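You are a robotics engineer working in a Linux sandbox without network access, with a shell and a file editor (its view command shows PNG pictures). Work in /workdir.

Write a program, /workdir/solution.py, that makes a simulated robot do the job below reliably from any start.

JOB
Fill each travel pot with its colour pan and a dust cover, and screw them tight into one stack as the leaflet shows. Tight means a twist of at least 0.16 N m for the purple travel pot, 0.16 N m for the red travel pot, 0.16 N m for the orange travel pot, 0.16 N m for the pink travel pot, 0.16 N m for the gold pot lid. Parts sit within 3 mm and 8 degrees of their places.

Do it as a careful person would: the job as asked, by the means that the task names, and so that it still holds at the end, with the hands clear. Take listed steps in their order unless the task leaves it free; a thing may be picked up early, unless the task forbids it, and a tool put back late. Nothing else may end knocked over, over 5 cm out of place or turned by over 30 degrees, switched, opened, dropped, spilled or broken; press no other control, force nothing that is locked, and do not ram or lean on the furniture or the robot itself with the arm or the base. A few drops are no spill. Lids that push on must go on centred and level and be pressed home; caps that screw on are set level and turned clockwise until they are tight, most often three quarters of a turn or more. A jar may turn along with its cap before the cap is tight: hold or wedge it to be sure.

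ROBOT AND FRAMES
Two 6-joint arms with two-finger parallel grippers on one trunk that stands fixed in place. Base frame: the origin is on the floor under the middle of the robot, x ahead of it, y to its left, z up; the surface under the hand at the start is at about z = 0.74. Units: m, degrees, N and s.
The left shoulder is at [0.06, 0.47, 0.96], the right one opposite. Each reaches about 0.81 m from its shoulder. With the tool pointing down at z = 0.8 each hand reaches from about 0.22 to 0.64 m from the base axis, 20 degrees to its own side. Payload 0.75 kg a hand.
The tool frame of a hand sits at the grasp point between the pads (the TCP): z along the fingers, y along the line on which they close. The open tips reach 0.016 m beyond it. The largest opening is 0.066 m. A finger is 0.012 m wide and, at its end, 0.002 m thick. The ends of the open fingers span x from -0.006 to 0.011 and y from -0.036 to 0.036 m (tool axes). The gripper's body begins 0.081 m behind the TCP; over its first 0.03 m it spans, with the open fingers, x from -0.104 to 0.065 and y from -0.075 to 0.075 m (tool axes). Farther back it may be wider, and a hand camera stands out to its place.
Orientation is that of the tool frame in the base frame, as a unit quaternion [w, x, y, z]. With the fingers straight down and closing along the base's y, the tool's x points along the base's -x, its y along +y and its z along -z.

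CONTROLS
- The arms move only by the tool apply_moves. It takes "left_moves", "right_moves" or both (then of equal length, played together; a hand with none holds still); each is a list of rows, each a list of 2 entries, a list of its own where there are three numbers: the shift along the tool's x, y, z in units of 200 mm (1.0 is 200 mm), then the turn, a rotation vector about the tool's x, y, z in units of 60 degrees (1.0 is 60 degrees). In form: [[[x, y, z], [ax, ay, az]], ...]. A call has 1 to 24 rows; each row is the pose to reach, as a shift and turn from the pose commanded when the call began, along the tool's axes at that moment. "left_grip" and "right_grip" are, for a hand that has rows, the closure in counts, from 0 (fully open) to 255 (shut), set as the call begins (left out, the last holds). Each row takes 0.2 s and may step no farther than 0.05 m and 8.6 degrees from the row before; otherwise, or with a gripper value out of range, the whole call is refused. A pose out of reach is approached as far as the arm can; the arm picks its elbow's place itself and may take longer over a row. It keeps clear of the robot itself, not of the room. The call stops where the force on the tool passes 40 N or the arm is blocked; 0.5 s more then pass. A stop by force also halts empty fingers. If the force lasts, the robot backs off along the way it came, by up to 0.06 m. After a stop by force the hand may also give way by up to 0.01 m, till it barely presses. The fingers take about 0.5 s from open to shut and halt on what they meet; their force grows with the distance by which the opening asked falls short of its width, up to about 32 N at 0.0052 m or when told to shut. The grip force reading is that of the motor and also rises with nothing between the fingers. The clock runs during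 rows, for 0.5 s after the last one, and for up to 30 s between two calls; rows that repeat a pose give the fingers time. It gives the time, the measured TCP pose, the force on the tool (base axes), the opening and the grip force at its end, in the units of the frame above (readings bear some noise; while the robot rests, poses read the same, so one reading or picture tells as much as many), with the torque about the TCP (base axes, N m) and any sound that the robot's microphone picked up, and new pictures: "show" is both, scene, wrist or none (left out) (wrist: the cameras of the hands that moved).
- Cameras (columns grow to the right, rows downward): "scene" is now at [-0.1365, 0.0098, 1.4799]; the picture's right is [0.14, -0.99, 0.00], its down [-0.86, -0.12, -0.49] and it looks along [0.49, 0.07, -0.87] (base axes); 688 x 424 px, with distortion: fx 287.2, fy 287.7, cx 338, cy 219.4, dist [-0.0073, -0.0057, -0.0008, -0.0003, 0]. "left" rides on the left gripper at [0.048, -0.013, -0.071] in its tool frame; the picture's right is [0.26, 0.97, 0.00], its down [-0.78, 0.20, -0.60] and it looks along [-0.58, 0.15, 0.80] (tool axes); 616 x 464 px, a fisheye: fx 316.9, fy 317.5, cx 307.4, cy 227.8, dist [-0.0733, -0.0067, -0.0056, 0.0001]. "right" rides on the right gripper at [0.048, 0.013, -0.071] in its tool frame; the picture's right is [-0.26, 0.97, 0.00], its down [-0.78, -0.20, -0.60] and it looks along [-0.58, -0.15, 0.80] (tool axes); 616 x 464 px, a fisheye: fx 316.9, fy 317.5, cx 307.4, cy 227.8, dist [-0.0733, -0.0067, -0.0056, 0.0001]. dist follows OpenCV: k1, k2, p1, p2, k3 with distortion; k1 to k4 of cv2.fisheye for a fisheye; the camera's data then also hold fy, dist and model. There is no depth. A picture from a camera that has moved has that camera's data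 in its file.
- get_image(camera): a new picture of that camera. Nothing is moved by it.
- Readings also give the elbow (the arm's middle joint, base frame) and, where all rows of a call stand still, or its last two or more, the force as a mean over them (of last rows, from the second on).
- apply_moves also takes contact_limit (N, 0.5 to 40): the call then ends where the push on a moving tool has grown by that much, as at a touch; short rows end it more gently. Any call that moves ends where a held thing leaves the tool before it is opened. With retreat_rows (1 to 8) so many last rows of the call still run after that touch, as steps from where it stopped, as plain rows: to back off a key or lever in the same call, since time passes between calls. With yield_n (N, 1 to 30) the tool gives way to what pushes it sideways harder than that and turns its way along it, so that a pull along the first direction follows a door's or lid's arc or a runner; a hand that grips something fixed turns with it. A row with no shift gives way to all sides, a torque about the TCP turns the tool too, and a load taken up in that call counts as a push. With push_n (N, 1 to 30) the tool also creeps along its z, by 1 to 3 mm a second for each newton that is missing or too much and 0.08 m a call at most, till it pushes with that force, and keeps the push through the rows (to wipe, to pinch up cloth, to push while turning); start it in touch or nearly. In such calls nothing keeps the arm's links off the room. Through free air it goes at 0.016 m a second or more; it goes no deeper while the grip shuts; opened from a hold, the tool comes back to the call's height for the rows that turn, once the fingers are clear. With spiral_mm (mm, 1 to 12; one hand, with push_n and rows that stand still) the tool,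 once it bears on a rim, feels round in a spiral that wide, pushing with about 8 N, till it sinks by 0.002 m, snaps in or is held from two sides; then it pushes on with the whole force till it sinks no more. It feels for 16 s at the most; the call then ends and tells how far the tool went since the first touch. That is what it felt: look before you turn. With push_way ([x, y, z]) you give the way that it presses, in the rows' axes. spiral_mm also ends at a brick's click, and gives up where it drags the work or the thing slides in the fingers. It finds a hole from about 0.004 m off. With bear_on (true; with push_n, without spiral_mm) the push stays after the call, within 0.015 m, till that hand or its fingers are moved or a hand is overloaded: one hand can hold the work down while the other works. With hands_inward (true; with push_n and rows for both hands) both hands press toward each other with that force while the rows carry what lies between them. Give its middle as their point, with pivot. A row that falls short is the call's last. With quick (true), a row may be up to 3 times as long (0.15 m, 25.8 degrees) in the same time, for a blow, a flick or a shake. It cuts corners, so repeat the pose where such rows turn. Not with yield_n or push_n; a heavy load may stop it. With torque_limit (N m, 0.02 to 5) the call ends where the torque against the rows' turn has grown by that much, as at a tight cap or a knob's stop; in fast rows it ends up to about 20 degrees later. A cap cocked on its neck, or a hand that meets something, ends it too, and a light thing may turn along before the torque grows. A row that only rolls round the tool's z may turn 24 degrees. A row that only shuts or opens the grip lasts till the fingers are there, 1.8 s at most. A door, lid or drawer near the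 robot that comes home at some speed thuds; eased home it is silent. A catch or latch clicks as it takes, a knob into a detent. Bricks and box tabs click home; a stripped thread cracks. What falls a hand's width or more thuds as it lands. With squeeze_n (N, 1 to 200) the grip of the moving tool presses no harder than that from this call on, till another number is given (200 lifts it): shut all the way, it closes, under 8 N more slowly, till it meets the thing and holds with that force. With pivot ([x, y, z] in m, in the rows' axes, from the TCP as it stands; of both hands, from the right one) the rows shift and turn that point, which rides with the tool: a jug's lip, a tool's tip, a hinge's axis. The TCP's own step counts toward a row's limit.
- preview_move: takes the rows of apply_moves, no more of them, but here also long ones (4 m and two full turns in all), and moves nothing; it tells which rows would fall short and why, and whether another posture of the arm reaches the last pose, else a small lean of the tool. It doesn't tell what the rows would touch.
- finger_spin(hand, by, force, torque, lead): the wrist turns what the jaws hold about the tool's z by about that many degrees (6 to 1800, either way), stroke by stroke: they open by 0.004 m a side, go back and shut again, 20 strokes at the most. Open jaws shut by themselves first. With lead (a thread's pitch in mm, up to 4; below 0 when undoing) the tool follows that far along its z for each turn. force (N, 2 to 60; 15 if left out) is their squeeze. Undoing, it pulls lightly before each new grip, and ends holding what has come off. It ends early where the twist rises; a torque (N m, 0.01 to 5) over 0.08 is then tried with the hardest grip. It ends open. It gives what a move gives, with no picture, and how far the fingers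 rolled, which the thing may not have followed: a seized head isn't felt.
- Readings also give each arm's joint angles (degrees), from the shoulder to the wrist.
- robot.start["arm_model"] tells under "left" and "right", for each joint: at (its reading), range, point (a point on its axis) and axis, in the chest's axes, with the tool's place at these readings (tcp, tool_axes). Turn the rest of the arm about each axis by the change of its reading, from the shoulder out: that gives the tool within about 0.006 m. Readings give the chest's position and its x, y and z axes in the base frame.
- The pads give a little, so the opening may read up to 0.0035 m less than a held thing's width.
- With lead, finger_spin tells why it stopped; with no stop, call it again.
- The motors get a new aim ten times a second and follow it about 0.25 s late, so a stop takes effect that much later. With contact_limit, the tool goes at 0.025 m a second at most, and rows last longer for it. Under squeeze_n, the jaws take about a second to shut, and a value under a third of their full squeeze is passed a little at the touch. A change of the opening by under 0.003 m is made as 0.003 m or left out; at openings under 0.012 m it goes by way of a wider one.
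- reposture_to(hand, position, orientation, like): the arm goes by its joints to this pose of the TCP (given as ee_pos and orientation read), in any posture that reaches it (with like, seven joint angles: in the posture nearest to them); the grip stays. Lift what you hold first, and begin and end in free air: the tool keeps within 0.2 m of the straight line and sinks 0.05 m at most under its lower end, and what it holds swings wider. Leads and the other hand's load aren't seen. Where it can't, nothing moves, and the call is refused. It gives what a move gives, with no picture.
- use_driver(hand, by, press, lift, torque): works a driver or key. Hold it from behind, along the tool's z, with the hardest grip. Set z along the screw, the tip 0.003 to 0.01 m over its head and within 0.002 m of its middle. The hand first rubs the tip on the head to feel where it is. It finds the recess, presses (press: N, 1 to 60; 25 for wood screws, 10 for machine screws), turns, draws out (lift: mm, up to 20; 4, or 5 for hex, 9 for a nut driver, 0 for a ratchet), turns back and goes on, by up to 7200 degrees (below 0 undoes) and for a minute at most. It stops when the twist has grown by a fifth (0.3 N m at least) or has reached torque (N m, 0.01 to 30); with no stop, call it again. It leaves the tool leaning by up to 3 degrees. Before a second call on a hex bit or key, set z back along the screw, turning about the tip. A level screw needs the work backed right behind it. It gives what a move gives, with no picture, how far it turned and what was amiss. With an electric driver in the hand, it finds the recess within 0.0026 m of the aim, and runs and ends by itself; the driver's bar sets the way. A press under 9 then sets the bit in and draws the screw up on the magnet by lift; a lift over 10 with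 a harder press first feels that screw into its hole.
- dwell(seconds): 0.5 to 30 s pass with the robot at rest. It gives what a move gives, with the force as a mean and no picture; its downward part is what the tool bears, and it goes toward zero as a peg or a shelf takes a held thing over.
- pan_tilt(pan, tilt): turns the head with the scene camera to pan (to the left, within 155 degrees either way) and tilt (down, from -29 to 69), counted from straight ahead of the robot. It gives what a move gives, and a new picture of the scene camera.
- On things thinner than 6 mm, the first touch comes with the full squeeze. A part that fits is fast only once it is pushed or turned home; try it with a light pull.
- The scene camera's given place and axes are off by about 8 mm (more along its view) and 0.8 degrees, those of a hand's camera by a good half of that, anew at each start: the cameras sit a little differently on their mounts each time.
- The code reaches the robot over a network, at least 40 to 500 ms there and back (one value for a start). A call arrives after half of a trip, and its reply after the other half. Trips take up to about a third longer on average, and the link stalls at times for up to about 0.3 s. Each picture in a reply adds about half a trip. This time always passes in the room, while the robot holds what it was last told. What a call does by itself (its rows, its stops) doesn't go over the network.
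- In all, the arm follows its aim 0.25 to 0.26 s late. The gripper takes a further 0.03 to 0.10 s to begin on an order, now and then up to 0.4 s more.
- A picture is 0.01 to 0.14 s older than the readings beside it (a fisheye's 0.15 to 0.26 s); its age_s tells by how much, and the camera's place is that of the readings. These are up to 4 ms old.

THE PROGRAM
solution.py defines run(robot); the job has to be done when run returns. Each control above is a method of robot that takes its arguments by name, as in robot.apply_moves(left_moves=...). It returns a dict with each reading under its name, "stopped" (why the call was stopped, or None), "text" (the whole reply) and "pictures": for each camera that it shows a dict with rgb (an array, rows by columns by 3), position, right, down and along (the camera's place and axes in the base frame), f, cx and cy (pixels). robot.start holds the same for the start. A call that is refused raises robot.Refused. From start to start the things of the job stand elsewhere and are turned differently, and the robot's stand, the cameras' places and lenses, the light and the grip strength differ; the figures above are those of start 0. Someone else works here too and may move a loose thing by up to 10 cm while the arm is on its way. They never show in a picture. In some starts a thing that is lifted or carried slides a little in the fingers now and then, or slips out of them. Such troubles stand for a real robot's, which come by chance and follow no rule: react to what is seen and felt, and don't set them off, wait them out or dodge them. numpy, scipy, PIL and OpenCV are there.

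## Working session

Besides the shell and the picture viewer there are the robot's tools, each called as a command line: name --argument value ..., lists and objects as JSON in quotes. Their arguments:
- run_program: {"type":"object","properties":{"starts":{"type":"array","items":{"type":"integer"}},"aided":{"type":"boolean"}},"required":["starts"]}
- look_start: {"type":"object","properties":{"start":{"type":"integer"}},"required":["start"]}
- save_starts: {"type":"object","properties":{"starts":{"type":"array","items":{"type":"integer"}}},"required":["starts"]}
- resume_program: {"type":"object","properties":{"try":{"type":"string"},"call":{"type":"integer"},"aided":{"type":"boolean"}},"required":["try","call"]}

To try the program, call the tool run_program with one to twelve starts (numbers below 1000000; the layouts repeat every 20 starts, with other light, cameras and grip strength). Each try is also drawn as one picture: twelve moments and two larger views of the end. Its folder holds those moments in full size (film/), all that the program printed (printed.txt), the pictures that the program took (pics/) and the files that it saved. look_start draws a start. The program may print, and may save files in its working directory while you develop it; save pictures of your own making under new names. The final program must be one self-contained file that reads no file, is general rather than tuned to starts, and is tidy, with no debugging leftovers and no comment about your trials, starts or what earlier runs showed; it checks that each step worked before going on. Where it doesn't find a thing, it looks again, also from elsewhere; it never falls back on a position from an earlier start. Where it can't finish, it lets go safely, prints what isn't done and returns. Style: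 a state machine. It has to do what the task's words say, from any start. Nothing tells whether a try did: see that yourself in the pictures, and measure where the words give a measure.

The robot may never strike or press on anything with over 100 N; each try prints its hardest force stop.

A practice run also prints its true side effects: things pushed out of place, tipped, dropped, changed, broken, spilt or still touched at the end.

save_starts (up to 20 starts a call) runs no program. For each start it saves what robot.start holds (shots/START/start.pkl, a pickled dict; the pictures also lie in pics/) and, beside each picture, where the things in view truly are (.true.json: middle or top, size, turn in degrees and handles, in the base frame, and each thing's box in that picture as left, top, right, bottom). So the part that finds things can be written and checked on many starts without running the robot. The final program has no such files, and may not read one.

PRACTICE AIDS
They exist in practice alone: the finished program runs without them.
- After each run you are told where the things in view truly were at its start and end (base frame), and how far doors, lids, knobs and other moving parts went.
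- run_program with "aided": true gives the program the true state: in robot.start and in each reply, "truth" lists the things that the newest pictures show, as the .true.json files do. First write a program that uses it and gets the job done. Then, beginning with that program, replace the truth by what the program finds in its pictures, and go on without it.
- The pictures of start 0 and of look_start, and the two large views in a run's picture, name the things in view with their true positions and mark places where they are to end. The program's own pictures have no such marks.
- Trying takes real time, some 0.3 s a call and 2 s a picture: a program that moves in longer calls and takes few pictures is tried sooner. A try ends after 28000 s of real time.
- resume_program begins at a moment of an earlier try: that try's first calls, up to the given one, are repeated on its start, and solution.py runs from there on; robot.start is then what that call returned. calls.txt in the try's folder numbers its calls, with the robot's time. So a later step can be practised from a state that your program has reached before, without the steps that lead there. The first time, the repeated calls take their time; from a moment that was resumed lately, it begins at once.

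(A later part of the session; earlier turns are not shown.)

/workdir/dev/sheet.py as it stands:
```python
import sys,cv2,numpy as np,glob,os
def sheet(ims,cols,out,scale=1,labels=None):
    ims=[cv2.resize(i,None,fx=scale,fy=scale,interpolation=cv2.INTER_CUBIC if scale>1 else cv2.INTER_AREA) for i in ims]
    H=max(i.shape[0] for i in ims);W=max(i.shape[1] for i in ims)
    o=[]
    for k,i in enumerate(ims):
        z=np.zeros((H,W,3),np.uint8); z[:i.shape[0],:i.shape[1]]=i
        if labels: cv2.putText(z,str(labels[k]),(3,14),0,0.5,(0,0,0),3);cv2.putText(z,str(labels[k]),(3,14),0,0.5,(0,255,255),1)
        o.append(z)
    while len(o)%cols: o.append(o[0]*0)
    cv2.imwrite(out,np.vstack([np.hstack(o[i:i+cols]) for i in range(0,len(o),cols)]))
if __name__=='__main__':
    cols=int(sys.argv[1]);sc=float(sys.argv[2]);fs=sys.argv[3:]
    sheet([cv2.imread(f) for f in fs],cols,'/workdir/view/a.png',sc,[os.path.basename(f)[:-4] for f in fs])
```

```bash
cd /workdir && ls -la . src dev && cat src/a_arm.py
```

```text
.:
total 48
drwxr-xr-x  9 agent agent  4096 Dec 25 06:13 .
drwxr-xr-x 22 root  root   4096 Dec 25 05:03 ..
drwxr-xr-x  2 agent agent  4096 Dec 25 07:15 dev
drwxr-xr-x  2 agent agent  4096 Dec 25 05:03 pics
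drwxr-xr-x 41 agent agent  4096 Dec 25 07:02 runs
drwxr-xr-x 22 agent agent  4096 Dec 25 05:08 shots
-rw-r--r--  1 agent agent 11128 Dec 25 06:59 solution.py
drwxr-xr-x  2 agent agent  4096 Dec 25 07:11 src
drwxr-xr-x  3 agent agent  4096 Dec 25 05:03 start0
drwxr-xr-x  2 agent agent  4096 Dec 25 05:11 view

dev:
total 1308
drwxr-xr-x 2 agent agent   4096 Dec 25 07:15 .
drwxr-xr-x 9 agent agent   4096 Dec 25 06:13 ..
-rw-r--r-- 1 agent agent   1717 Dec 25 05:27 a1.py
-rw-r--r-- 1 agent agent    491 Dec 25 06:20 a10.py
-rw-r--r-- 1 agent agent    435 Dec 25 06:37 a11.py
-rw-r--r-- 1 agent agent    754 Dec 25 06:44 a12.py
-rw-r--r-- 1 agent agent   1728 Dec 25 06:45 a13.py
-rw-r--r-- 1 agent agent   2203 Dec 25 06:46 a14.py
-rw-r--r-- 1 agent agent    694 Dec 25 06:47 a15.py
-rw-r--r-- 1 agent agent    670 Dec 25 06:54 a16.py
-rw-r--r-- 1 agent agent   1090 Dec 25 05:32 a2.py
-rw-r--r-- 1 agent agent    721 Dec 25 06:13 a9.py
-rw-r--r-- 1 agent agent    506 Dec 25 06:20 a9b.py
-rw-r--r-- 1 agent agent 664034 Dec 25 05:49 ba1.pkl
-rw-r--r-- 1 agent agent   9499 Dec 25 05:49 ba1.py
-rw-r--r-- 1 agent agent 353169 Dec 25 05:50 ba2.pkl
-rw-r--r-- 1 agent agent   2192 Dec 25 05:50 ba2.py
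-rw-r--r-- 1 agent agent   2192 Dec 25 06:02 ba3.py
-rw-r--r-- 1 agent agent   3227 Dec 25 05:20 base.py
-rw-r--r-- 1 agent agent   1722 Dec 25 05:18 cam.py
-rw-r--r-- 1 agent agent   1182 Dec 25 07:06 d1.py
-rw-r--r-- 1 agent agent  47738 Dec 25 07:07 d2.pkl
-rw-r--r-- 1 agent agent   1588 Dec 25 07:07 d2.py
-rw-r--r-- 1 agent agent    685 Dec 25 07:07 d3.py
-rw-r--r-- 1 agent agent    442 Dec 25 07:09 d4.py
-rw-r--r-- 1 agent agent    396 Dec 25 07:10 d5.py
-rw-r--r-- 1 agent agent   1765 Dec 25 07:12 d6.py
-rw-r--r-- 1 agent agent    739 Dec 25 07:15 d7.py
-rw-r--r-- 1 agent agent    654 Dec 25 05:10 e1.py
-rw-r--r-- 1 agent agent    523 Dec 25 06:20 e10.py
-rw-r--r-- 1 agent agent    922 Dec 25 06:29 e11.py
-rw-r--r-- 1 agent agent   1348 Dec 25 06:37 e12.py
-rw-r--r-- 1 agent agent    642 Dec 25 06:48 e13.py
-rw-r--r-- 1 agent agent    834 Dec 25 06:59 e14.py
-rw-r--r-- 1 agent agent   1291 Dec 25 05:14 e2.py
-rw-r--r-- 1 agent agent   1030 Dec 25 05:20 e3.py
-rw-r--r-- 1 agent agent   1108 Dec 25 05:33 e4.py
-rw-r--r-- 1 agent agent   1013 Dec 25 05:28 e5.py
-rw-r--r-- 1 agent agent   1074 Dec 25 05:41 e6.py
-rw-r--r-- 1 agent agent   2079 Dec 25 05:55 e7.py
-rw-r--r-- 1 agent agent   1149 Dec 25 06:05 e8.py
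-rw-r--r-- 1 agent agent   1324 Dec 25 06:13 e9.py
-rw-r--r-- 1 agent agent   1825 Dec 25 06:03 fing.pkl
-rw-r--r-- 1 agent agent   3730 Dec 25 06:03 fing.py
-rw-r--r-- 1 agent agent    958 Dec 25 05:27 kin.py
-rw-r--r-- 1 agent agent   1903 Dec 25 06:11 lag.py
-rw-r--r-- 1 agent agent    646 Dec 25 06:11 lag2.py
-rw-r--r-- 1 agent agent    591 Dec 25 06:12 lag3.py
-rw-r--r-- 1 agent agent  51435 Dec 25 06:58 layouts.pkl
-rw-r--r-- 1 agent agent   1121 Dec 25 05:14 leaf.py
-rw-r--r-- 1 agent agent   1593 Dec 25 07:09 off.py
-rw-r--r-- 1 agent agent    942 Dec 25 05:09 overview.py
-rw-r--r-- 1 agent agent   1594 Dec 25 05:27 plot.py
-rw-r--r-- 1 agent agent    847 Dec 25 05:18 sheet.py

src:
total 40
drwxr-xr-x 2 agent agent  4096 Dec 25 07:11 .
drwxr-xr-x 9 agent agent  4096 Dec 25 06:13 ..
-rw-r--r-- 1 agent agent 10742 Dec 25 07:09 a_arm.py
-rw-r--r-- 1 agent agent 15728 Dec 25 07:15 b_view.py
-rw-r--r-- 1 agent agent  3006 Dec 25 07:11 c_bench.py
import cv2
import numpy as np

DEG = np.pi / 180
UP = np.array([0.0, 0.0, 1.0])
DOWNWARD = np.diag([-1.0, 1.0, -1.0])
JOINTS = [0, 1, 3, 4, 5, 6]


def rot(vector):
    return cv2.Rodrigues(np.asarray(vector, float))[0]


def rotvec(matrix):
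    v = 0.5 * np.array([matrix[2, 1] - matrix[1, 2], matrix[0, 2] - matrix[2, 0], matrix[1, 0] - matrix[0, 1]])
    s, c = np.linalg.norm(v), 0.5 * (np.trace(matrix) - 1)
    if c < -0.99:
        return cv2.Rodrigues(matrix)[0].ravel()
    return v if s < 1e-9 else v * np.arctan2(s, c) / s


def from_quaternion(q):
    v = np.asarray(q[1:], float)
    s = np.linalg.norm(v)
    return rot(v * 2 * np.arctan2(s, q[0]) / max(s, 1e-12))


def to_quaternion(matrix):
    v = rotvec(matrix)
    angle = np.linalg.norm(v)
    return [float(np.cos(angle / 2))] + (v * np.sin(angle / 2) / max(angle, 1e-12)).tolist()


def nearest_rotation(matrix):
    u, _, vt = np.linalg.svd(matrix)
    return u @ vt


def cross(a, b):
    return a[..., [1, 2, 0]] * b[..., [2, 0, 1]] - a[..., [2, 0, 1]] * b[..., [1, 2, 0]]


class Trouble(Exception):
    pass


class Hand:
    """One arm. A stance is [x, y, z, swing, tilt]: the true place of the TCP, the turn about the vertical
    counted from the line out of the shoulder, and the outward lean about the closing axis, in degrees."""

    def __init__(self, robot, name):
        self.robot, self.name = robot, name
        start = robot.start
        model = start["arm_model"][name]
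        chest = np.array(start["chest position"])
        self.zero = np.array(model["at"])[JOINTS] * DEG
        self.limits = np.array(model["range"])[JOINTS] * DEG
        axes = np.array(model["axis"])[JOINTS]
        self.axes = axes / np.linalg.norm(axes, axis=1, keepdims=True)
        self.points = np.array(model["point"])[JOINTS] + chest
        self.tcp = np.array(model["tcp"]) + chest
        self.tool = nearest_rotation(np.array(model["tool_axes"]).T)
        self.shoulder = self.points[1]
        self.side = np.sign(self.shoulder[1])
        self.error = np.zeros(15)
        self.finger_fit = None
        self.play = np.zeros((6, 2))
        self.play_cov = np.tile(np.diag([0.15, 0.06]) ** 2 * DEG ** 2, (6, 1, 1))
        self.read(start)
        self.aim = self.q + self.band(self.q)[0] / 2
        self.trace = []
        picture, (p, r) = start["pictures"][name], self.pose()
        lens = nearest_rotation(np.array([picture["right"], picture["down"], picture["along"]]).T)
        self.nominal_mount = r.T @ (picture["position"] - p), r.T @ lens

    def chain(self, q):
        turn, shift = np.eye(3), np.zeros(3)
        axes, points = np.empty((6, 3)), np.empty((6, 3))
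        for j, angle in enumerate(q - self.zero):
            axes[j], points[j] = turn @ self.axes[j], turn @ self.points[j] + shift
            turn = turn @ rot(self.axes[j] * angle)
            shift = points[j] - turn @ self.points[j]
        return turn @ self.tcp + shift, turn @ self.tool, axes, points

    def solve(self, position, turn, q):
        for _ in range(25):
            p, r, axes, points = self.chain(q)
            miss = np.r_[position - p, 0.2 * rotvec(turn @ r.T)]
            if np.abs(miss).max() < 2e-6:
                return q
            jac = np.hstack([cross(axes, p - points), 0.2 * axes]).T
            step = np.linalg.solve(jac.T @ jac + 1e-7 * np.eye(6), jac.T @ miss)
            q = q + step * min(1.0, 0.35 / np.abs(step).max())
        raise Trouble("out of reach")

    def read(self, reply):
        """Fuses the joint and pose readings, which bear independent noise."""
        self.reply = reply
        q = np.array(reply[self.name + "_joint angles"])[JOINTS] * DEG
        p, r, axes, points = self.chain(q)
        seen = from_quaternion(reply[self.name + "_orientation"])
        miss = np.r_[(reply[self.name + "_ee_pos"] - p) / 2e-4, rotvec(seen @ r.T) / 2e-3]
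        jac = np.hstack([cross(axes, p - points) / 2e-4, axes / 2e-3]).T
        self.q = q + np.linalg.solve(jac.T @ jac + np.eye(6) / 6e-4 ** 2, jac.T @ miss)
        self.width = reply[self.name + "_gripper_width"]

    def pose(self, q=None):
        p, r, _, _ = self.chain((self.q if q is None else q) + self.error[:6])
        return p + self.error[6:9], r

    def mount(self, error=None):
        error = self.error[9:] if error is None else error
        return self.nominal_mount[0] + error[:3], rot(error[3:]) @ self.nominal_mount[1]

    def bearing(self, place):
        return np.arctan2(place[1] - self.shoulder[1], place[0] - self.shoulder[0])

    def attitude(self, stance):
        return rot(UP * (self.bearing(stance) + stance[3] * DEG)) @ rot([0, -stance[4] * DEG, 0]) @ DOWNWARD

    def stance(self):
        p, r = self.pose()
        swing = (np.arctan2(-r[0, 1], r[1, 1]) - self.bearing(p)) / DEG
        expected = self.side * self.q[5] / DEG
        swing = expected + (swing - expected + 180) % 360 - 180
        return np.r_[p, swing, np.arctan2(-r[2, 0], -r[2, 2]) / DEG]

    def joints(self, stance, near):
        q = self.solve(stance[:3] - self.error[6:9], self.attitude(stance), near + self.error[:6]) - self.error[:6]
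        if (q < self.limits[:, 0] + 2 * DEG).any() or (q > self.limits[:, 1] - 2 * DEG).any():
            raise Trouble("a joint is at its end")
        return q

    def band(self, q):
        """Middle and half width of the dead band of each joint (aim minus angle); both grow with its load."""
        p, r, axes, points = self.chain(q)
        masses = np.array([1.4, 1.0, 1.1])
        centres = np.array([(points[1] + points[2]) / 2, (points[2] + points[4]) / 2, p - 0.125 * r[:, 2]])
        load = [masses[k:] @ cross(centres[k:] - points[j], -UP) @ axes[j] for k, j in enumerate((1, 2, 4))]
        middle = np.array([0, -1.12 * load[0], -0.9 * load[1], 0, -1.0 * load[2], 0])
        half = np.array([0.18, 0.12 + 0.72 * abs(load[0]), abs(load[1]), 0.17, 0.26, 0.18])
        return middle * DEG + self.play[:, 0], half * DEG + self.play[:, 1]

    def learn_play(self, miss, way):
        for j in range(6):
            self.play_cov[j] += np.diag([0.03, 0.004]) ** 2 * DEG ** 2
            if way[j] and abs(miss[j]) < 1.0 * DEG:
                row = np.array([1.0, way[j]])
                gain = self.play_cov[j] @ row / (row @ self.play_cov[j] @ row + (0.05 * DEG) ** 2)
                self.play[j] += gain * miss[j]
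                self.play_cov[j] -= np.outer(gain, row @ self.play_cov[j])

    def send(self, aims, **options):
        """Plays joint aims as rows, in as many calls as they need."""
        poses = [self.chain(self.aim)[:2]]
        steps = []
        for aim in aims:
            (p0, r0), (p1, r1) = poses[-1], self.chain(aim)[:2]
            count = int(max(np.linalg.norm(p1 - p0) / 0.045, np.linalg.norm(rotvec(r0.T @ r1)) / (8.0 * DEG))) + 1
            last = steps[-1] if steps else self.aim
            for k in range(1, count + 1):
                steps.append(last + (aim - last) * k / count)
                poses.append(self.chain(steps[-1])[:2])
        show = options.pop("show", None)
        calls = -(-len(steps) // 24)
        for batch in np.array_split(np.arange(len(steps)), calls):
            p0, r0 = poses[batch[0]]
            rows = [[(r0.T @ (p - p0) / 0.2).tolist(), (rotvec(r0.T @ r) / (60 * DEG)).tolist()]
                    for p, r in poses[batch[0] + 1:batch[-1] + 2]]
            if show and batch[-1] == len(steps) - 1:
                options["show"] = show
            reply = self.robot.apply_moves(**{self.name + "_moves": rows}, **options)
            self.read(reply)
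            self.aim = steps[batch[-1]]
            if reply["stopped"] or "out of reach" in reply["text"]:
                self.aim = self.q.copy()
                self.play_cov[:, 0, 0] += (0.2 * DEG) ** 2
                raise Trouble(reply["stopped"] or "out of reach")
        return reply

    def follow(self, path, hold=2, **options):
        """Leads each joint by its dead band along a joint path, then leaves it in the middle of the band."""
        aims, at, way, aim = [], self.q.copy(), np.zeros(6), self.aim
        for q in path:
            middle, half = self.band(q)
            moves = np.abs(q - at) > 0.025 * DEG
            way = np.where(moves, np.sign(q - at), way)
            at = np.where(moves, q, at)
            aim = at + middle + way * half
            aims.append(aim)
        begin = self.q
        reply = self.send(aims + [aim] * hold + [at + middle], **options)
        self.trace.append((at - begin, at - self.q, way))
        self.learn_play(at - self.q, way * (np.abs(self.q - begin) > 0.05 * DEG))
        return reply

    def line(self, begin, end, speed, q):
        """Joint path along a straight line of stances that starts and ends gently."""
        span = end - begin
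        length = max(np.linalg.norm(span[:3]), (abs(span[3]) + abs(span[4])) * speed / 28)
        count = int(np.ceil(max(length / speed / 0.2 * 1.4, 16 * np.sqrt(length), 1)))
        path = []
        for t in np.arange(1, count + 1) / count:
            q = self.joints(begin + span * t * t * (3 - 2 * t), q)
            path.append(q)
        return path

    def go(self, *stances, speed=0.15, **options):
        path, here = [], self.stance()
        for stance in stances:
            path += self.line(here, np.asarray(stance, float), speed, path[-1] if path else self.q)
            here = np.asarray(stance, float)
        return self.follow(path, **options)

    def settle(self, stance, tolerance=3e-4, tries=4):
        for _ in range(tries):
            if np.linalg.norm(self.pose()[0] - stance[:3]) < tolerance:
                return
            self.go(stance)

    def swing_to(self, stance):
        """A free move by the joints, which also makes the commanded pose known exactly."""
        stance = np.asarray(stance, float)
        p, r = stance[:3] - self.error[6:9], self.attitude(stance)
        reach = np.linalg.norm(p - 0.2 * r[:, 2] - self.shoulder)
        bend = 130 - 60 * np.clip((reach - 0.33) / 0.25, 0, 1)
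        lean = -20 + 60 * np.clip((reach - 0.33) / 0.25, 0, 1)
        guess = np.array([-self.side * self.bearing(p) / DEG, lean, bend, 0, 180 - stance[4] - lean - bend - 25 * (stance[4] > 60),
                          self.side * stance[3]]) * DEG
        q = self.joints(stance, guess)
        aim = q + self.band(q)[0]
        p, r, _, _ = self.chain(aim)
        like = np.insert(aim / DEG, 2, 0.0).tolist()
        reply = self.robot.reposture_to(hand=self.name, position=p.tolist(), orientation=to_quaternion(r), like=like)
        self.read(reply)
        self.aim = aim
        if reply["stopped"]:
            self.aim = self.q.copy()
            raise Trouble(reply["stopped"])
```

```bash
cd /workdir && cat src/b_view.py
```

```text
TABLE = 0.74
MM = 0.001
HUES = {"purple": (-100, -42), "pink": (-42, -6), "red": (-6, 10), "orange": (10, 29)}
WOOD = np.array([200.0, 160.0, 115.0])

# One finger in the tool frame as x, y beyond its inner face, z.
FINGER_EDGES = MM * np.array([[[-2.14, 0.09, 14.2], [-27.22, 7.09, -55.9]], [[4.98, -0.14, 16.1], [-4.19, 0.13, 15.8]],
                              [[8.83, 3.4, 13.3], [15.36, 17.46, -19.1]]])
FINGER_OUTLINE = MM * np.array([[-4.5, 0, 16], [7, 0, 16.5], [9, 3.4, 13.3], [15.4, 17.5, -19], [18, 23, -33], [19, 41, -34],
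                                [21, 44, -47], [5, 60, -80], [-33, 8, -72]])


def circle(radius, height, count):
    angle = np.arange(count) * 2 * np.pi / count
    return np.stack([radius * np.cos(angle), radius * np.sin(angle), np.full(count, height)], axis=1)


def unit(vectors):
    return vectors / np.linalg.norm(vectors, axis=-1, keepdims=True)


def sample(image, pixels):
    grid = np.atleast_3d(pixels.astype(np.float32)) if pixels.ndim == 3 else pixels.astype(np.float32)[None]
    values = cv2.remap(image, grid, None, cv2.INTER_LINEAR)
    return values if pixels.ndim == 3 else values[0]


def wooden(hue, saturation, value):
    return (abs(hue - 32) < 7) & (abs(saturation - 0.42) < 0.14) & (value > 0.4)


class Shape:
    """A round part in mm: its solid rings (inner and outer radius, bottom, top), the circles that show as edges
    (radius, height, and +1, -1 or 0 for the near, the far or both sides), and circles that lie on its paint."""

    def __init__(self, solids, edges, paint, bright_rim=False):
        self.solids = MM * np.array(solids)
        self.edges = [(MM * radius, MM * height, side) for radius, height, side in edges]
        self.paint = np.vstack([circle(MM * radius, MM * height, 32) for radius, height in paint])
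        self.bright_rim = bright_rim
        self.radius, self.height = self.solids[:, 1].max(), self.solids[:, 3].max()

    def visible(self, points, eye):
        along = points[:, None] + unit(eye - points)[:, None] * np.arange(1, 45)[:, None] * MM
        radial, height = np.hypot(along[..., 0], along[..., 1]), along[..., 2]
        hidden = [(radial > a) & (radial < b) & (height > c) & (height < d) for a, b, c, d in self.solids]
        return ~np.any(hidden, axis=(0, 2))

    def outline(self, eye, count):
        points = np.vstack([circle(radius, height, count) for radius, height, _ in self.edges])
        sides = np.repeat([side for _, _, side in self.edges], count)
        facing = (unit(points[:, :2]) * unit(eye - points)[:, :2]).sum(axis=1)
        return points[self.visible(points, eye) & (sides * facing >= 0.1 * abs(sides))]


POT_SOLIDS = [(0, 24.9, 0, 24.5), (19.25, 21.8, 0, 31.3)]
POT_OUTSIDE = [(21.8, 31.3, -1), (24.9, 24.5, -1), (24.9, 0, 1)]
POT = Shape(POT_SOLIDS, [(19.25, 31.3, 0)] + POT_OUTSIDE, [(20.5, 31.3), (25, 8), (25, 16)])
BALM = Shape(POT_SOLIDS, [(19.0, 28.5, -1), (19.25, 31.3, 1)] + POT_OUTSIDE, [(21.8, 28), (23, 24.6), (25, 16)])
PAN = Shape([(0, 18, 0, 10.5)], [(17.6, 10.5, 0)], [(14, 10.5)], bright_rim=True)
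COVER = Shape([(0, 18.55, 0, 1), (0, 6, 0, 10)], [(18.55, 1, 0)], [(15, 1)])
LID = Shape([(0, 25, 0, 13)], [(24.5, 13, 0), (25, 0, 1)], [(21, 13), (10, 13)])


class Fit:
    """Where a picture shows a part: the middle of its foot, its axis and how well its edges agree."""

    def __init__(self, view, shape, place, axis, support, information):
        self.view, self.shape, self.place, self.axis, self.support = view, shape, place, axis, support
        position, turn = view.camera()
        self.name, self.seen = None, turn.T @ (place - position)
        way, distance = unit(self.seen), np.linalg.norm(self.seen)
        pixel = distance / view.focal[0]
        spread = np.linalg.inv(turn.T @ information @ turn + np.eye(3) / 0.05 ** 2) + (0.25 * pixel) ** 2 * np.eye(3)
        spread += (0.35 * pixel * distance / shape.radius) ** 2 * np.outer(way, way)
        self.weight = np.linalg.cholesky(np.linalg.inv(spread)).T


class View:
    """A picture of a hand's camera with the joint angles at which it was taken."""

    def __init__(self, hand):
        picture = hand.reply["pictures"][hand.name]
        self.hand, self.q, self.width = hand, hand.q.copy(), hand.width
        self.focal = np.array([picture["f"], picture["fy"]])
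        self.centre = np.array([picture["cx"] + 0.9, picture["cy"] + 0.3])
        self.dist = picture["dist"]
        self.image = cv2.GaussianBlur(picture["rgb"].astype(np.float32), (0, 0), 0.7)
        hue, saturation, value = cv2.split(cv2.cvtColor(self.image / 255, cv2.COLOR_RGB2HSV))
        wood = (abs(hue - 32) < 9) & (abs(saturation - 0.38) < 0.16) & (value > 0.45)
        self.gain = WOOD / np.median(self.image[wood], axis=0) if wood.sum() > 3000 else np.ones(3)
        self.mask_fingers()

    def camera(self):
        (p, r), (offset, turn) = self.hand.pose(self.q), self.hand.mount()
        return p + r @ offset, r @ turn

    def pixels(self, points, camera=None):
        position, turn = camera or self.camera()
        local = (points - position) @ turn
        radial = np.hypot(local[..., 0], local[..., 1]) + 1e-12
        angle = np.minimum(np.arctan2(radial, local[..., 2]), 1.35)
        bent = angle * np.polyval(np.r_[self.dist[::-1], 1], angle * angle)
        return local[..., :2] * (bent / radial)[..., None] * self.focal + self.centre

    def finger_points(self, points):
        moved = points + [0, self.width / 2, 0]
        return np.array([moved, moved * [1, -1, 1]])

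    def mask_fingers(self):
        mask = np.zeros(self.image.shape[:2], np.uint8)
        cv2.circle(mask, tuple(self.centre.astype(int).tolist()), 300, 1, -1)
        share = np.linspace(0, 1, 8)[:, None]
        ring = FINGER_OUTLINE[:, None] * (1 - share) + np.roll(FINGER_OUTLINE, -1, axis=0)[:, None] * share
        for finger in self.finger_points(ring.reshape(-1, 3)):
            cv2.fillPoly(mask, [np.round(self.pixels(finger, self.hand.mount())).astype(np.int32)], 0)
        self.mask = cv2.erode(mask, np.ones((9, 9)), borderValue=0).astype(np.float32)

    def shows(self, pixels):
        return sample(self.mask, pixels) > 0.99

    def colours(self, rgb):
        """Hue, saturation and value with the table's wood as the reference for cast and exposure."""
        hsv = cv2.cvtColor(np.float32(rgb * self.gain / 255).reshape(-1, 1, 3), cv2.COLOR_RGB2HSV).reshape(np.shape(rgb))
        return (hsv[..., 0] + 120) % 360 - 120, hsv[..., 1], hsv[..., 2]

    def normals(self, points, tangents, camera):
        pixels = self.pixels(points, camera)
        along = unit(self.pixels(points + 1e-4 * tangents, camera) - pixels)
        return pixels, along[:, ::-1] * [-1, 1]

    def edges(self, pixels, normals, reach, ridge=False):
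        """Offset along each normal to the nearest strong edge or bright line, and its strength."""
        steps = np.arange(-reach - 1, reach + 1.01, 0.5)
        lines = sample(self.image, pixels[:, None] + normals[:, None] * steps[:, None])
        if ridge:
            pale = lines.min(axis=2)
            response = 2 * pale[:, 2:-2] - 0.5 * (pale[:, :-4] + pale[:, 4:])
            response = (response - response.min(axis=1, keepdims=True)) / 2
        else:
            response = np.linalg.norm(lines[:, 3:-1] - lines[:, 1:-3], axis=2)
        steps = steps[2:-2]
        before, middle, after = response[:, :-2], response[:, 1:-1], response[:, 2:]
        peaks = middle * (middle >= before) * (middle >= after)
        best = np.arange(len(pixels)), np.argmax(peaks * np.exp(-0.5 * (steps[1:-1] / reach) ** 2), axis=1)
        bend = np.minimum(before[best] - 2 * middle[best] + after[best], -1e-6)
        return steps[1:-1][best[1]] + 0.25 * np.clip((before[best] - after[best]) / bend, -1, 1), peaks[best]

    def fit(self, shape, place, axis=UP, spread=(0.01, 0.01, 0.003), lean=1e-4, reaches=(3, 2, 2)):
        """Fits a part's edges, starting from a guess that is good to the given spread and lean."""
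        camera = self.camera()
        side = unit(cross(axis, np.array([1.0, 0, 0])))
        frame = np.array([cross(side, axis), side, axis]).T
        count = int(np.clip(9 / np.linalg.norm(place - camera[0]), 28, 90))
        prior = np.diag(1 / np.r_[spread, lean, lean] ** 2)
        state = np.zeros(5)
        for reach in reaches:
            turn, foot = rot(frame[:, :2] @ state[3:]) @ frame, place + state[:3]
            local = shape.outline(turn.T @ (camera[0] - foot), count)
            arms = local @ turn.T
            pixels, normals = self.normals(foot + arms, unit(cross(turn[:, 2], arms)), camera)
            offsets, strengths = self.edges(pixels, normals, reach, shape.bright_rim)
            shown = self.shows(pixels)
            if shown.mean() < 0.3:
                return None
            slope = np.stack([((self.pixels(foot + arms + step, camera) - pixels) * normals).sum(axis=1) / 1e-5
                              for step in 1e-5 * np.eye(3)], axis=1)
            jac = np.hstack([slope, cross(arms, slope) @ frame[:, :2]])
            found, step = shown & (strengths > 4), np.zeros(5)
            for scale in (reach, reach / 2, reach / 4, reach / 4):
                weights = found / (1 + ((offsets - jac @ step) / scale) ** 2) / 0.7 ** 2
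                normal = jac.T @ (jac * weights[:, None])
                step = np.linalg.solve(normal + prior, jac.T @ (weights * offsets) - prior @ state)
            state += step
        support = (found & (abs(offsets - jac @ step) < 0.9)).sum() / max(shown.sum(), 0.6 * len(shown))
        return Fit(self, shape, place + state[:3], rot(frame[:, :2] @ state[3:]) @ axis, support, normal[:3, :3])

    def paint(self, shape, place, points):
        """Hue, saturation and value at those points of a part that can be seen."""
        pixels = self.pixels(place + points)
        seen = shape.visible(points, self.camera()[0] - place) & self.shows(pixels)
        return [channel[seen] for channel in self.colours(sample(self.image, pixels))]

    def name_of(self, shape, place):
        """The part that a shape standing at this place would be by its colours, if any."""
        around = wooden(*self.paint(shape, place, circle(shape.radius + 0.006, 0, 32)))
        hue, saturation, value = self.paint(shape, place, shape.paint)
        if len(hue) < 14 or len(around) < 8 or around.mean() < 0.4:
            return None
        if shape is LID:
            matches = {"lid": ((hue > 37) & (hue < 70) & (value > 0.55)) | (value > 1.1)}
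        elif shape is COVER:
            matches = {"cover": (saturation < 0.2) & (value > 0.75)}
        elif shape is BALM:
            middle = self.paint(shape, place, circle(0.007, 0.029, 12))[2]
            matches = {"black pot": (value < 0.5) & (saturation < 0.6) & (middle.sum() > 0.7 * len(middle))}
        else:
            typical = np.percentile(hue[:16], 30) + 25 * min(np.median(saturation) - 0.5, 0)
            matches = {colour + (" pot" if shape is POT else " pan"):
                       (abs(hue - typical) < 45) & (saturation > (0.52 if colour == "orange" else 0.16))
                       & ~wooden(hue, saturation, value) for colour, (low, high) in HUES.items() if low <= typical < high}
        return next((name for name, match in matches.items() if match.mean() > 0.75), None)

    def detect(self, shapes=(POT, BALM, PAN, COVER, LID), height_spread=0.002):
        """Finds the parts that stand on the table by their round tops, seen from straight above."""
        position = self.camera()[0]
        cell, level = 0.0015, TABLE + 0.015
        half = min(1.3 * (position[2] - level), 0.36)
        span = np.arange(-half, half, cell)
        grid = np.dstack([*np.meshgrid(position[0] + span, position[1] + span), np.full((len(span),) * 2, level)])
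        pixels = self.pixels(grid)
        usable = np.float32(self.shows(pixels) & (np.hypot(span, span[:, None]) < half))
        plan = sample(self.image, pixels)
        gx, gy = cv2.Sobel(plan, -1, 1, 0) / 8, cv2.Sobel(plan, -1, 0, 1) / 8
        norm = usable / ((gx * gx + gy * gy).sum(axis=2) + 6.0 ** 2)
        fields = (gx * gx - gy * gy).sum(axis=2) * norm, 2 * (gx * gy).sum(axis=2) * norm
        rows, columns = np.mgrid[-24:25, -24:25]
        angle, fits = 2 * np.arctan2(rows, columns), []
        for shape in shapes:
            radius, height, _ = shape.edges[0]
            scale = (position[2] - level) / (position[2] - TABLE - height)
            ring = np.exp(-0.5 * ((np.hypot(rows, columns) - radius * scale / cell) / 0.8) ** 2)
            ring /= ring.sum()
            score = cv2.filter2D(fields[0], -1, ring * np.cos(angle)) + cv2.filter2D(fields[1], -1, ring * np.sin(angle))
            score /= np.maximum(cv2.filter2D(usable, -1, ring), 0.7)
            for top in grid[(score > 0.3) & (score == cv2.dilate(score, np.ones((13, 13))))]:
                place = position + (top - position) / scale - UP * height
                fit = self.name_of(shape, place) and self.fit(shape, place, spread=(0.01, 0.01, height_spread))
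                if fit and fit.support > 0.6:
                    fit.name = self.name_of(shape, fit.place)
                    fits += [fit] * bool(fit.name)
        kept = []
        for fit in sorted(fits, key=lambda f: -f.support - f.shape.radius / 0.02):
            if all(np.linalg.norm(fit.place - other.place) > 0.03 for other in kept):
                kept.append(fit)
        return kept


def fit_mount(hand, views):
    """Finds how the camera sits on the hand from the edges of the fingers."""
    share = [np.linspace(0, 1, count)[:, None] for count in (14, 5, 12)]
    points = np.vstack([a + (b - a) * t for (a, b), t in zip(FINGER_EDGES, share)])
    ahead = np.vstack([a + (b - a) * (t + 0.01) for (a, b), t in zip(FINGER_EDGES, share)])
    view = views[0]
    points, ahead = view.finger_points(points).reshape(-1, 3), view.finger_points(ahead).reshape(-1, 3)
    tangents = unit(ahead - points)
    grey = np.minimum(np.max([v.image.max(axis=2) for v in views], axis=0), 130)
    pixels, normals = view.normals(points, tangents, hand.nominal_mount)
    middles = view.pixels(view.finger_points(FINGER_EDGES.mean(axis=(0, 1))), hand.nominal_mount)
    outward = normals * np.sign(((pixels - np.repeat(middles, len(points) // 2, axis=0)) * normals).sum(axis=1))[:, None]
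    shifts = MM * np.mgrid[-12:13:1.5, -12:13:1.5, -12:13:1.5].reshape(3, -1).T
    trials = view.pixels(points - shifts[:, None], hand.nominal_mount)
    contrast = (sample(grey, trials + 3 * outward) - sample(grey, trials - 3 * outward)).mean(axis=1)
    error = np.r_[shifts[contrast.argmax()], 0, 0, 0]
    expected, prior = np.array([0, 0, 0, -0.006, -0.002, 0]), np.diag(1 / np.repeat([0.004, 0.005], 3) ** 2)
    for reach in (6, 4, 3, 3):
        pixels, normals = view.normals(points, tangents, hand.mount(error))
        found = np.array([v.edges(pixels, normals, reach) for v in views])
        offsets = np.array([np.median(o[s >= np.median(s)]) for o, s in found.transpose(2, 1, 0)])
        jac = np.stack([((view.pixels(points, hand.mount(error + step)) - pixels) * normals).sum(axis=1) / 1e-6
                        for step in 1e-6 * np.eye(6)], axis=1)
        step = np.zeros(6)
        for scale in (reach, reach / 3, reach / 6):
            weights = 1 / (1 + ((offsets - jac @ step) / scale) ** 2) / 0.6 ** 2
            normal = jac.T @ (jac * weights[:, None]) + prior
            step = np.linalg.solve(normal, jac.T @ (weights * offsets) - prior @ (error - expected))
        error += step
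    hand.error[9:], hand.finger_fit = error, (error, normal)
    for v in views:
        v.mask_fingers()
    return np.median(abs(offsets - jac @ step))
```

```bash
cd /workdir && cat src/c_bench.py && cat dev/d6.py && cat dev/d7.py && cat dev/off.py && cat dev/e14.py
```

```text
def group(fits, radius):
    """Groups the sightings of the same part."""
    groups = []
    for fit in sorted(fits, key=lambda f: -f.support):
        for members in groups:
            if members[0].name == fit.name and np.linalg.norm((members[0].place - fit.place)[:2]) < radius:
                members.append(fit)
                break
        else:
            groups.append([fit])
    return groups


def calibrate(hands, groups, scales):
    """Adjusts the joint offsets, base shift and camera mount of both arms until all sightings of each part agree.
    Each picture may be off a little on its own. Returns the places of the parts and the median misfit."""
    views = list(dict.fromkeys(fit.view for members in groups for fit in members))
    first_place, first_view = 30, 30 + 2 * len(groups)
    spread = np.r_[np.tile(np.r_[DEG * np.array([2, 2, 2, 4, 3, 4]), [0.003] * 3, np.ones(6)], 2), np.ones(2 * len(groups)),
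                   np.tile(np.repeat([0.0003, 0.0014], 3), len(views))]
    state = np.r_[hands[0].error, hands[1].error, np.ravel([np.median([f.place[:2] for f in g], axis=0) for g in groups]),
                  np.zeros(6 * len(views))]
    expected, prior = np.zeros(len(state)), np.diag(1 / spread ** 2)
    expected[first_place:first_view] = state[first_place:first_view]
    for k, hand in enumerate(hands):
        mount = slice(15 * k + 9, 15 * k + 15)
        expected[mount], prior[mount, mount] = hand.finger_fit
    for scale in scales:
        normal, gradient, misfits = prior.copy(), prior @ (state - expected), []
        frames = {view: (view.camera(), view.hand.chain(view.q + view.hand.error[:6])) for view in views}
        for number, members in enumerate(groups):
            spot = first_place + 2 * number + np.arange(2)
            place = np.r_[state[spot], TABLE]
            for fit in members:
                (position, turn), (_, tool, axes, points) = frames[fit.view]
                own = first_view + 6 * views.index(fit.view) + np.arange(6)
                line = place - position
                loose = np.vstack([np.eye(3), cross(np.eye(3), line)]).T
                moves = np.vstack([cross(axes, place - points - fit.view.hand.error[6:9]), np.eye(3), tool.T, cross(tool.T, line)]).T
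                jac = fit.weight @ turn.T @ np.hstack([-moves, np.eye(3)[:, :2], -loose])
                miss = fit.weight @ (turn.T @ (line - loose @ state[own]) - fit.seen)
                columns = np.r_[15 * hands.index(fit.view.hand) + np.arange(15), spot, own]
                weight = 1 / (1 + miss @ miss / scale ** 2)
                normal[np.ix_(columns, columns)] += weight * jac.T @ jac
                gradient[columns] += weight * jac.T @ miss
                misfits.append(np.linalg.norm(miss))
        state -= np.linalg.solve(normal, gradient)
        hands[0].error, hands[1].error = state[:15].copy(), state[15:30].copy()
    return [np.r_[xy, TABLE] for xy in state[first_place:first_view].reshape(-1, 2)], np.median(misfits)
exec(open('dev/off.py').read())
def survey(s,tags=None,run='017'):
    H,V=load(f'runs/{run}_start{s}/log.pkl'); hands=list(H.values())
    ALL=V
    if tags: V=[v for v in V if v.tag in tags]
    for h in hands: fit_mount(h,[v for v in V if v.hand is h])
    fits=[f for v in V for f in v.detect((POT,BALM,PAN),0.012)]
    g=group(fits,0.15); P,m0=calibrate(hands,g,(100,50,25,12,6,3,3))
    for it in range(2):
        fits=[f for v in V for f in v.detect(height_spread=0.003)]
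        g=group(fits,0.008); P,m=calibrate(hands,g,(6,3,3,3))
    return H,ALL,g,P,m0,m
def check(s,g,P):
    T=[(short(x['name']),np.array(x['centre'][:2])) for x in LAY[s] if short(x['name'])]
    A=[];B=[];extra=[];got=set();cnt=[]
    for m,p in zip(g,P):
        k=min(range(len(T)),key=lambda k:np.linalg.norm(T[k][1]-p[:2]))
        if T[k][0]==m[0].name and np.linalg.norm(T[k][1]-p[:2])<0.012 and k not in got: A.append(p[:2]);B.append(T[k][1]);got.add(k);cnt.append(len(m))
        else: extra.append((m[0].name,len(m),round(float(m[0].support),2),p[:2].round(3).tolist(),m[0].view.tag))
    A=np.array(A);B=np.array(B); a=A-A.mean(0);b=B-B.mean(0)
    z=((a@[1,1j]).conj()*(b@[1,1j])).sum()/(a**2).sum(); r=abs((a@[1,1j])*z/abs(z)-b@[1,1j])
    return 'n %d min cnt %d off %s yaw %.2f scale %.2f%% rms %.2f max %.2f'%(len(A),min(cnt),(A-B).mean(0)*1000,np.degrees(np.angle(z)),100*(abs(z)-1),1000*np.sqrt((r**2).mean()),1000*r.max()),'missing',[(T[k][0],T[k][1].tolist()) for k in range(len(T)) if k not in got],'extra',extra
if __name__=='__main__':
  for s in map(int,sys.argv[1:]):
    t=time.time();H,V,g,P,m0,m=survey(s)
    print(s,'mis %.2f %.2f'%(m0,m),*check(s,g,P),'%.0fs'%(time.time()-t),flush=True)
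  sheet([overlay(v,v.detect()) for v in V],4,'view/a.png',0.8)
exec(open('dev/d6.py').read().split("if __name__")[0])
ims=[]
for s in map(int,sys.argv[1:]):
    H,V,g,P,m0,m=survey(s,['start',0,1,2,3,4])
    print(s,*check(s,g,P)); t=time.time()
    X,Y=np.meshgrid(np.arange(0.15,0.9,0.005),np.arange(-0.62,0.62,0.005),indexing='ij')
    Hh=np.full(X.shape,0.14)
    for v in V:
        if v.tag in (5,6): continue
        w=cv2.erode(np.float32(wooden(*v.colours(v.image)))*v.mask,np.ones((3,3)))
        for z in np.arange(0,0.13,0.01):
            free=sample(w,v.pixels(np.dstack([X,Y,X*0+TABLE+z])))>0.99
            Hh[free]=np.minimum(Hh[free],z)
    print(time.time()-t)
    im=cv2.applyColorMap(np.uint8(Hh[::-1,::-1]/0.14*255),cv2.COLORMAP_JET); ims.append(im)
sheet(ims,3,'view/a.png',2.4)
import pickle,sys,time,glob
sys.path.insert(0,'dev')
for f in sorted(glob.glob('src/[a-c]_*.py')): exec(compile(open(f).read(),f,'exec'))
from sheet import sheet
np.set_printoptions(precision=2,suppress=True,linewidth=200)
LAY=pickle.load(open('dev/layouts.pkl','rb'))
def short(n):
    if 'dust' in n: return 'cover'
    if 'gold' in n: return 'lid'
    if 'travel' in n or 'balm' in n or 'colour pan' in n: return n.split()[0]+' '+n.split()[-1]
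class Rb: pass
def load(path):
    D=pickle.load(open(path,'rb')); r=Rb(); r.start=dict(D['start']); r.start['pictures']={v['hand']:v['pic'] for v in D['log'] if v['tag']=='start'}
    H={n:Hand(r,n) for n in('left','right')}; V=[]
    for v in D['log']:
        h=H[v['hand']]; h.q=v['q']; h.width=v['width']; h.reply=dict(pictures={h.name:v['pic']}); V.append(View(h)); V[-1].tag=v['tag']; V[-1].truth=v.get('truth')
    return H,V
def overlay(v,fits,sc=1,extra=None):
    im=cv2.cvtColor(np.uint8(np.clip(v.image,0,255)),cv2.COLOR_RGB2BGR); 
    im[v.mask<0.5]=im[v.mask<0.5]*0.8+[40,0,0]
    im=cv2.resize(im,None,fx=sc,fy=sc,interpolation=cv2.INTER_CUBIC)
    for f in fits:
        side=unit(cross(f.axis,np.array([1.,0,0]))); T=np.array([cross(side,f.axis),side,f.axis]).T
        P=f.shape.outline(T.T@(v.camera()[0]-f.place),int(30*sc))@T.T+f.place
        uv=(v.pixels(P)+0.5)*sc-0.5
        for u in uv: cv2.circle(im,tuple(np.round(u*16).astype(int).tolist()),8,(0,255,0),-1,cv2.LINE_AA,4)
        cv2.putText(im,'%s %.2f'%(f.name,f.support),tuple((uv.min(0)-[0,4]).astype(int).tolist()),0,0.45,(255,0,0),1,cv2.LINE_AA)
    return im
import pickle,time
def run(robot):
    H={n:Hand(robot,n) for n in('left','right')}; log=[]
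    def keep(h,r,tag):
        log.append(dict(hand=h.name,q=h.q.copy(),width=h.width,pic=r['pictures'][h.name],truth=r.get('truth'),tag=tag))
    for h in H.values(): keep(h,robot.start,'start')
    for h in H.values(): h.swing_to([0.25,h.side*0.4,1.02,0,0])
    for h in H.values():
        s=h.side
        for k,st in enumerate(([0.33,s*0.22,0.95,s*43,0],[0.45,s*0.24,0.95,s*30,0],[0.57,s*0.20,0.94,s*25,15],[0.47,s*0.02,0.93,-s*20,22],[0.34,s*0.03,0.90,s*100,0],[0.42,s*0.25,0.90,s*150,0],[0.40,s*0.1,0.89,-s*70,0])):
            r=h.go(st,speed=0.25,show='wrist'); keep(h,r,k)
        h.go([0.25,s*0.4,1.02,0,0],speed=0.25)
    pickle.dump(dict(log=log,start={k:v for k,v in robot.start.items() if k!='pictures'}),open('log.pkl','wb'))
```

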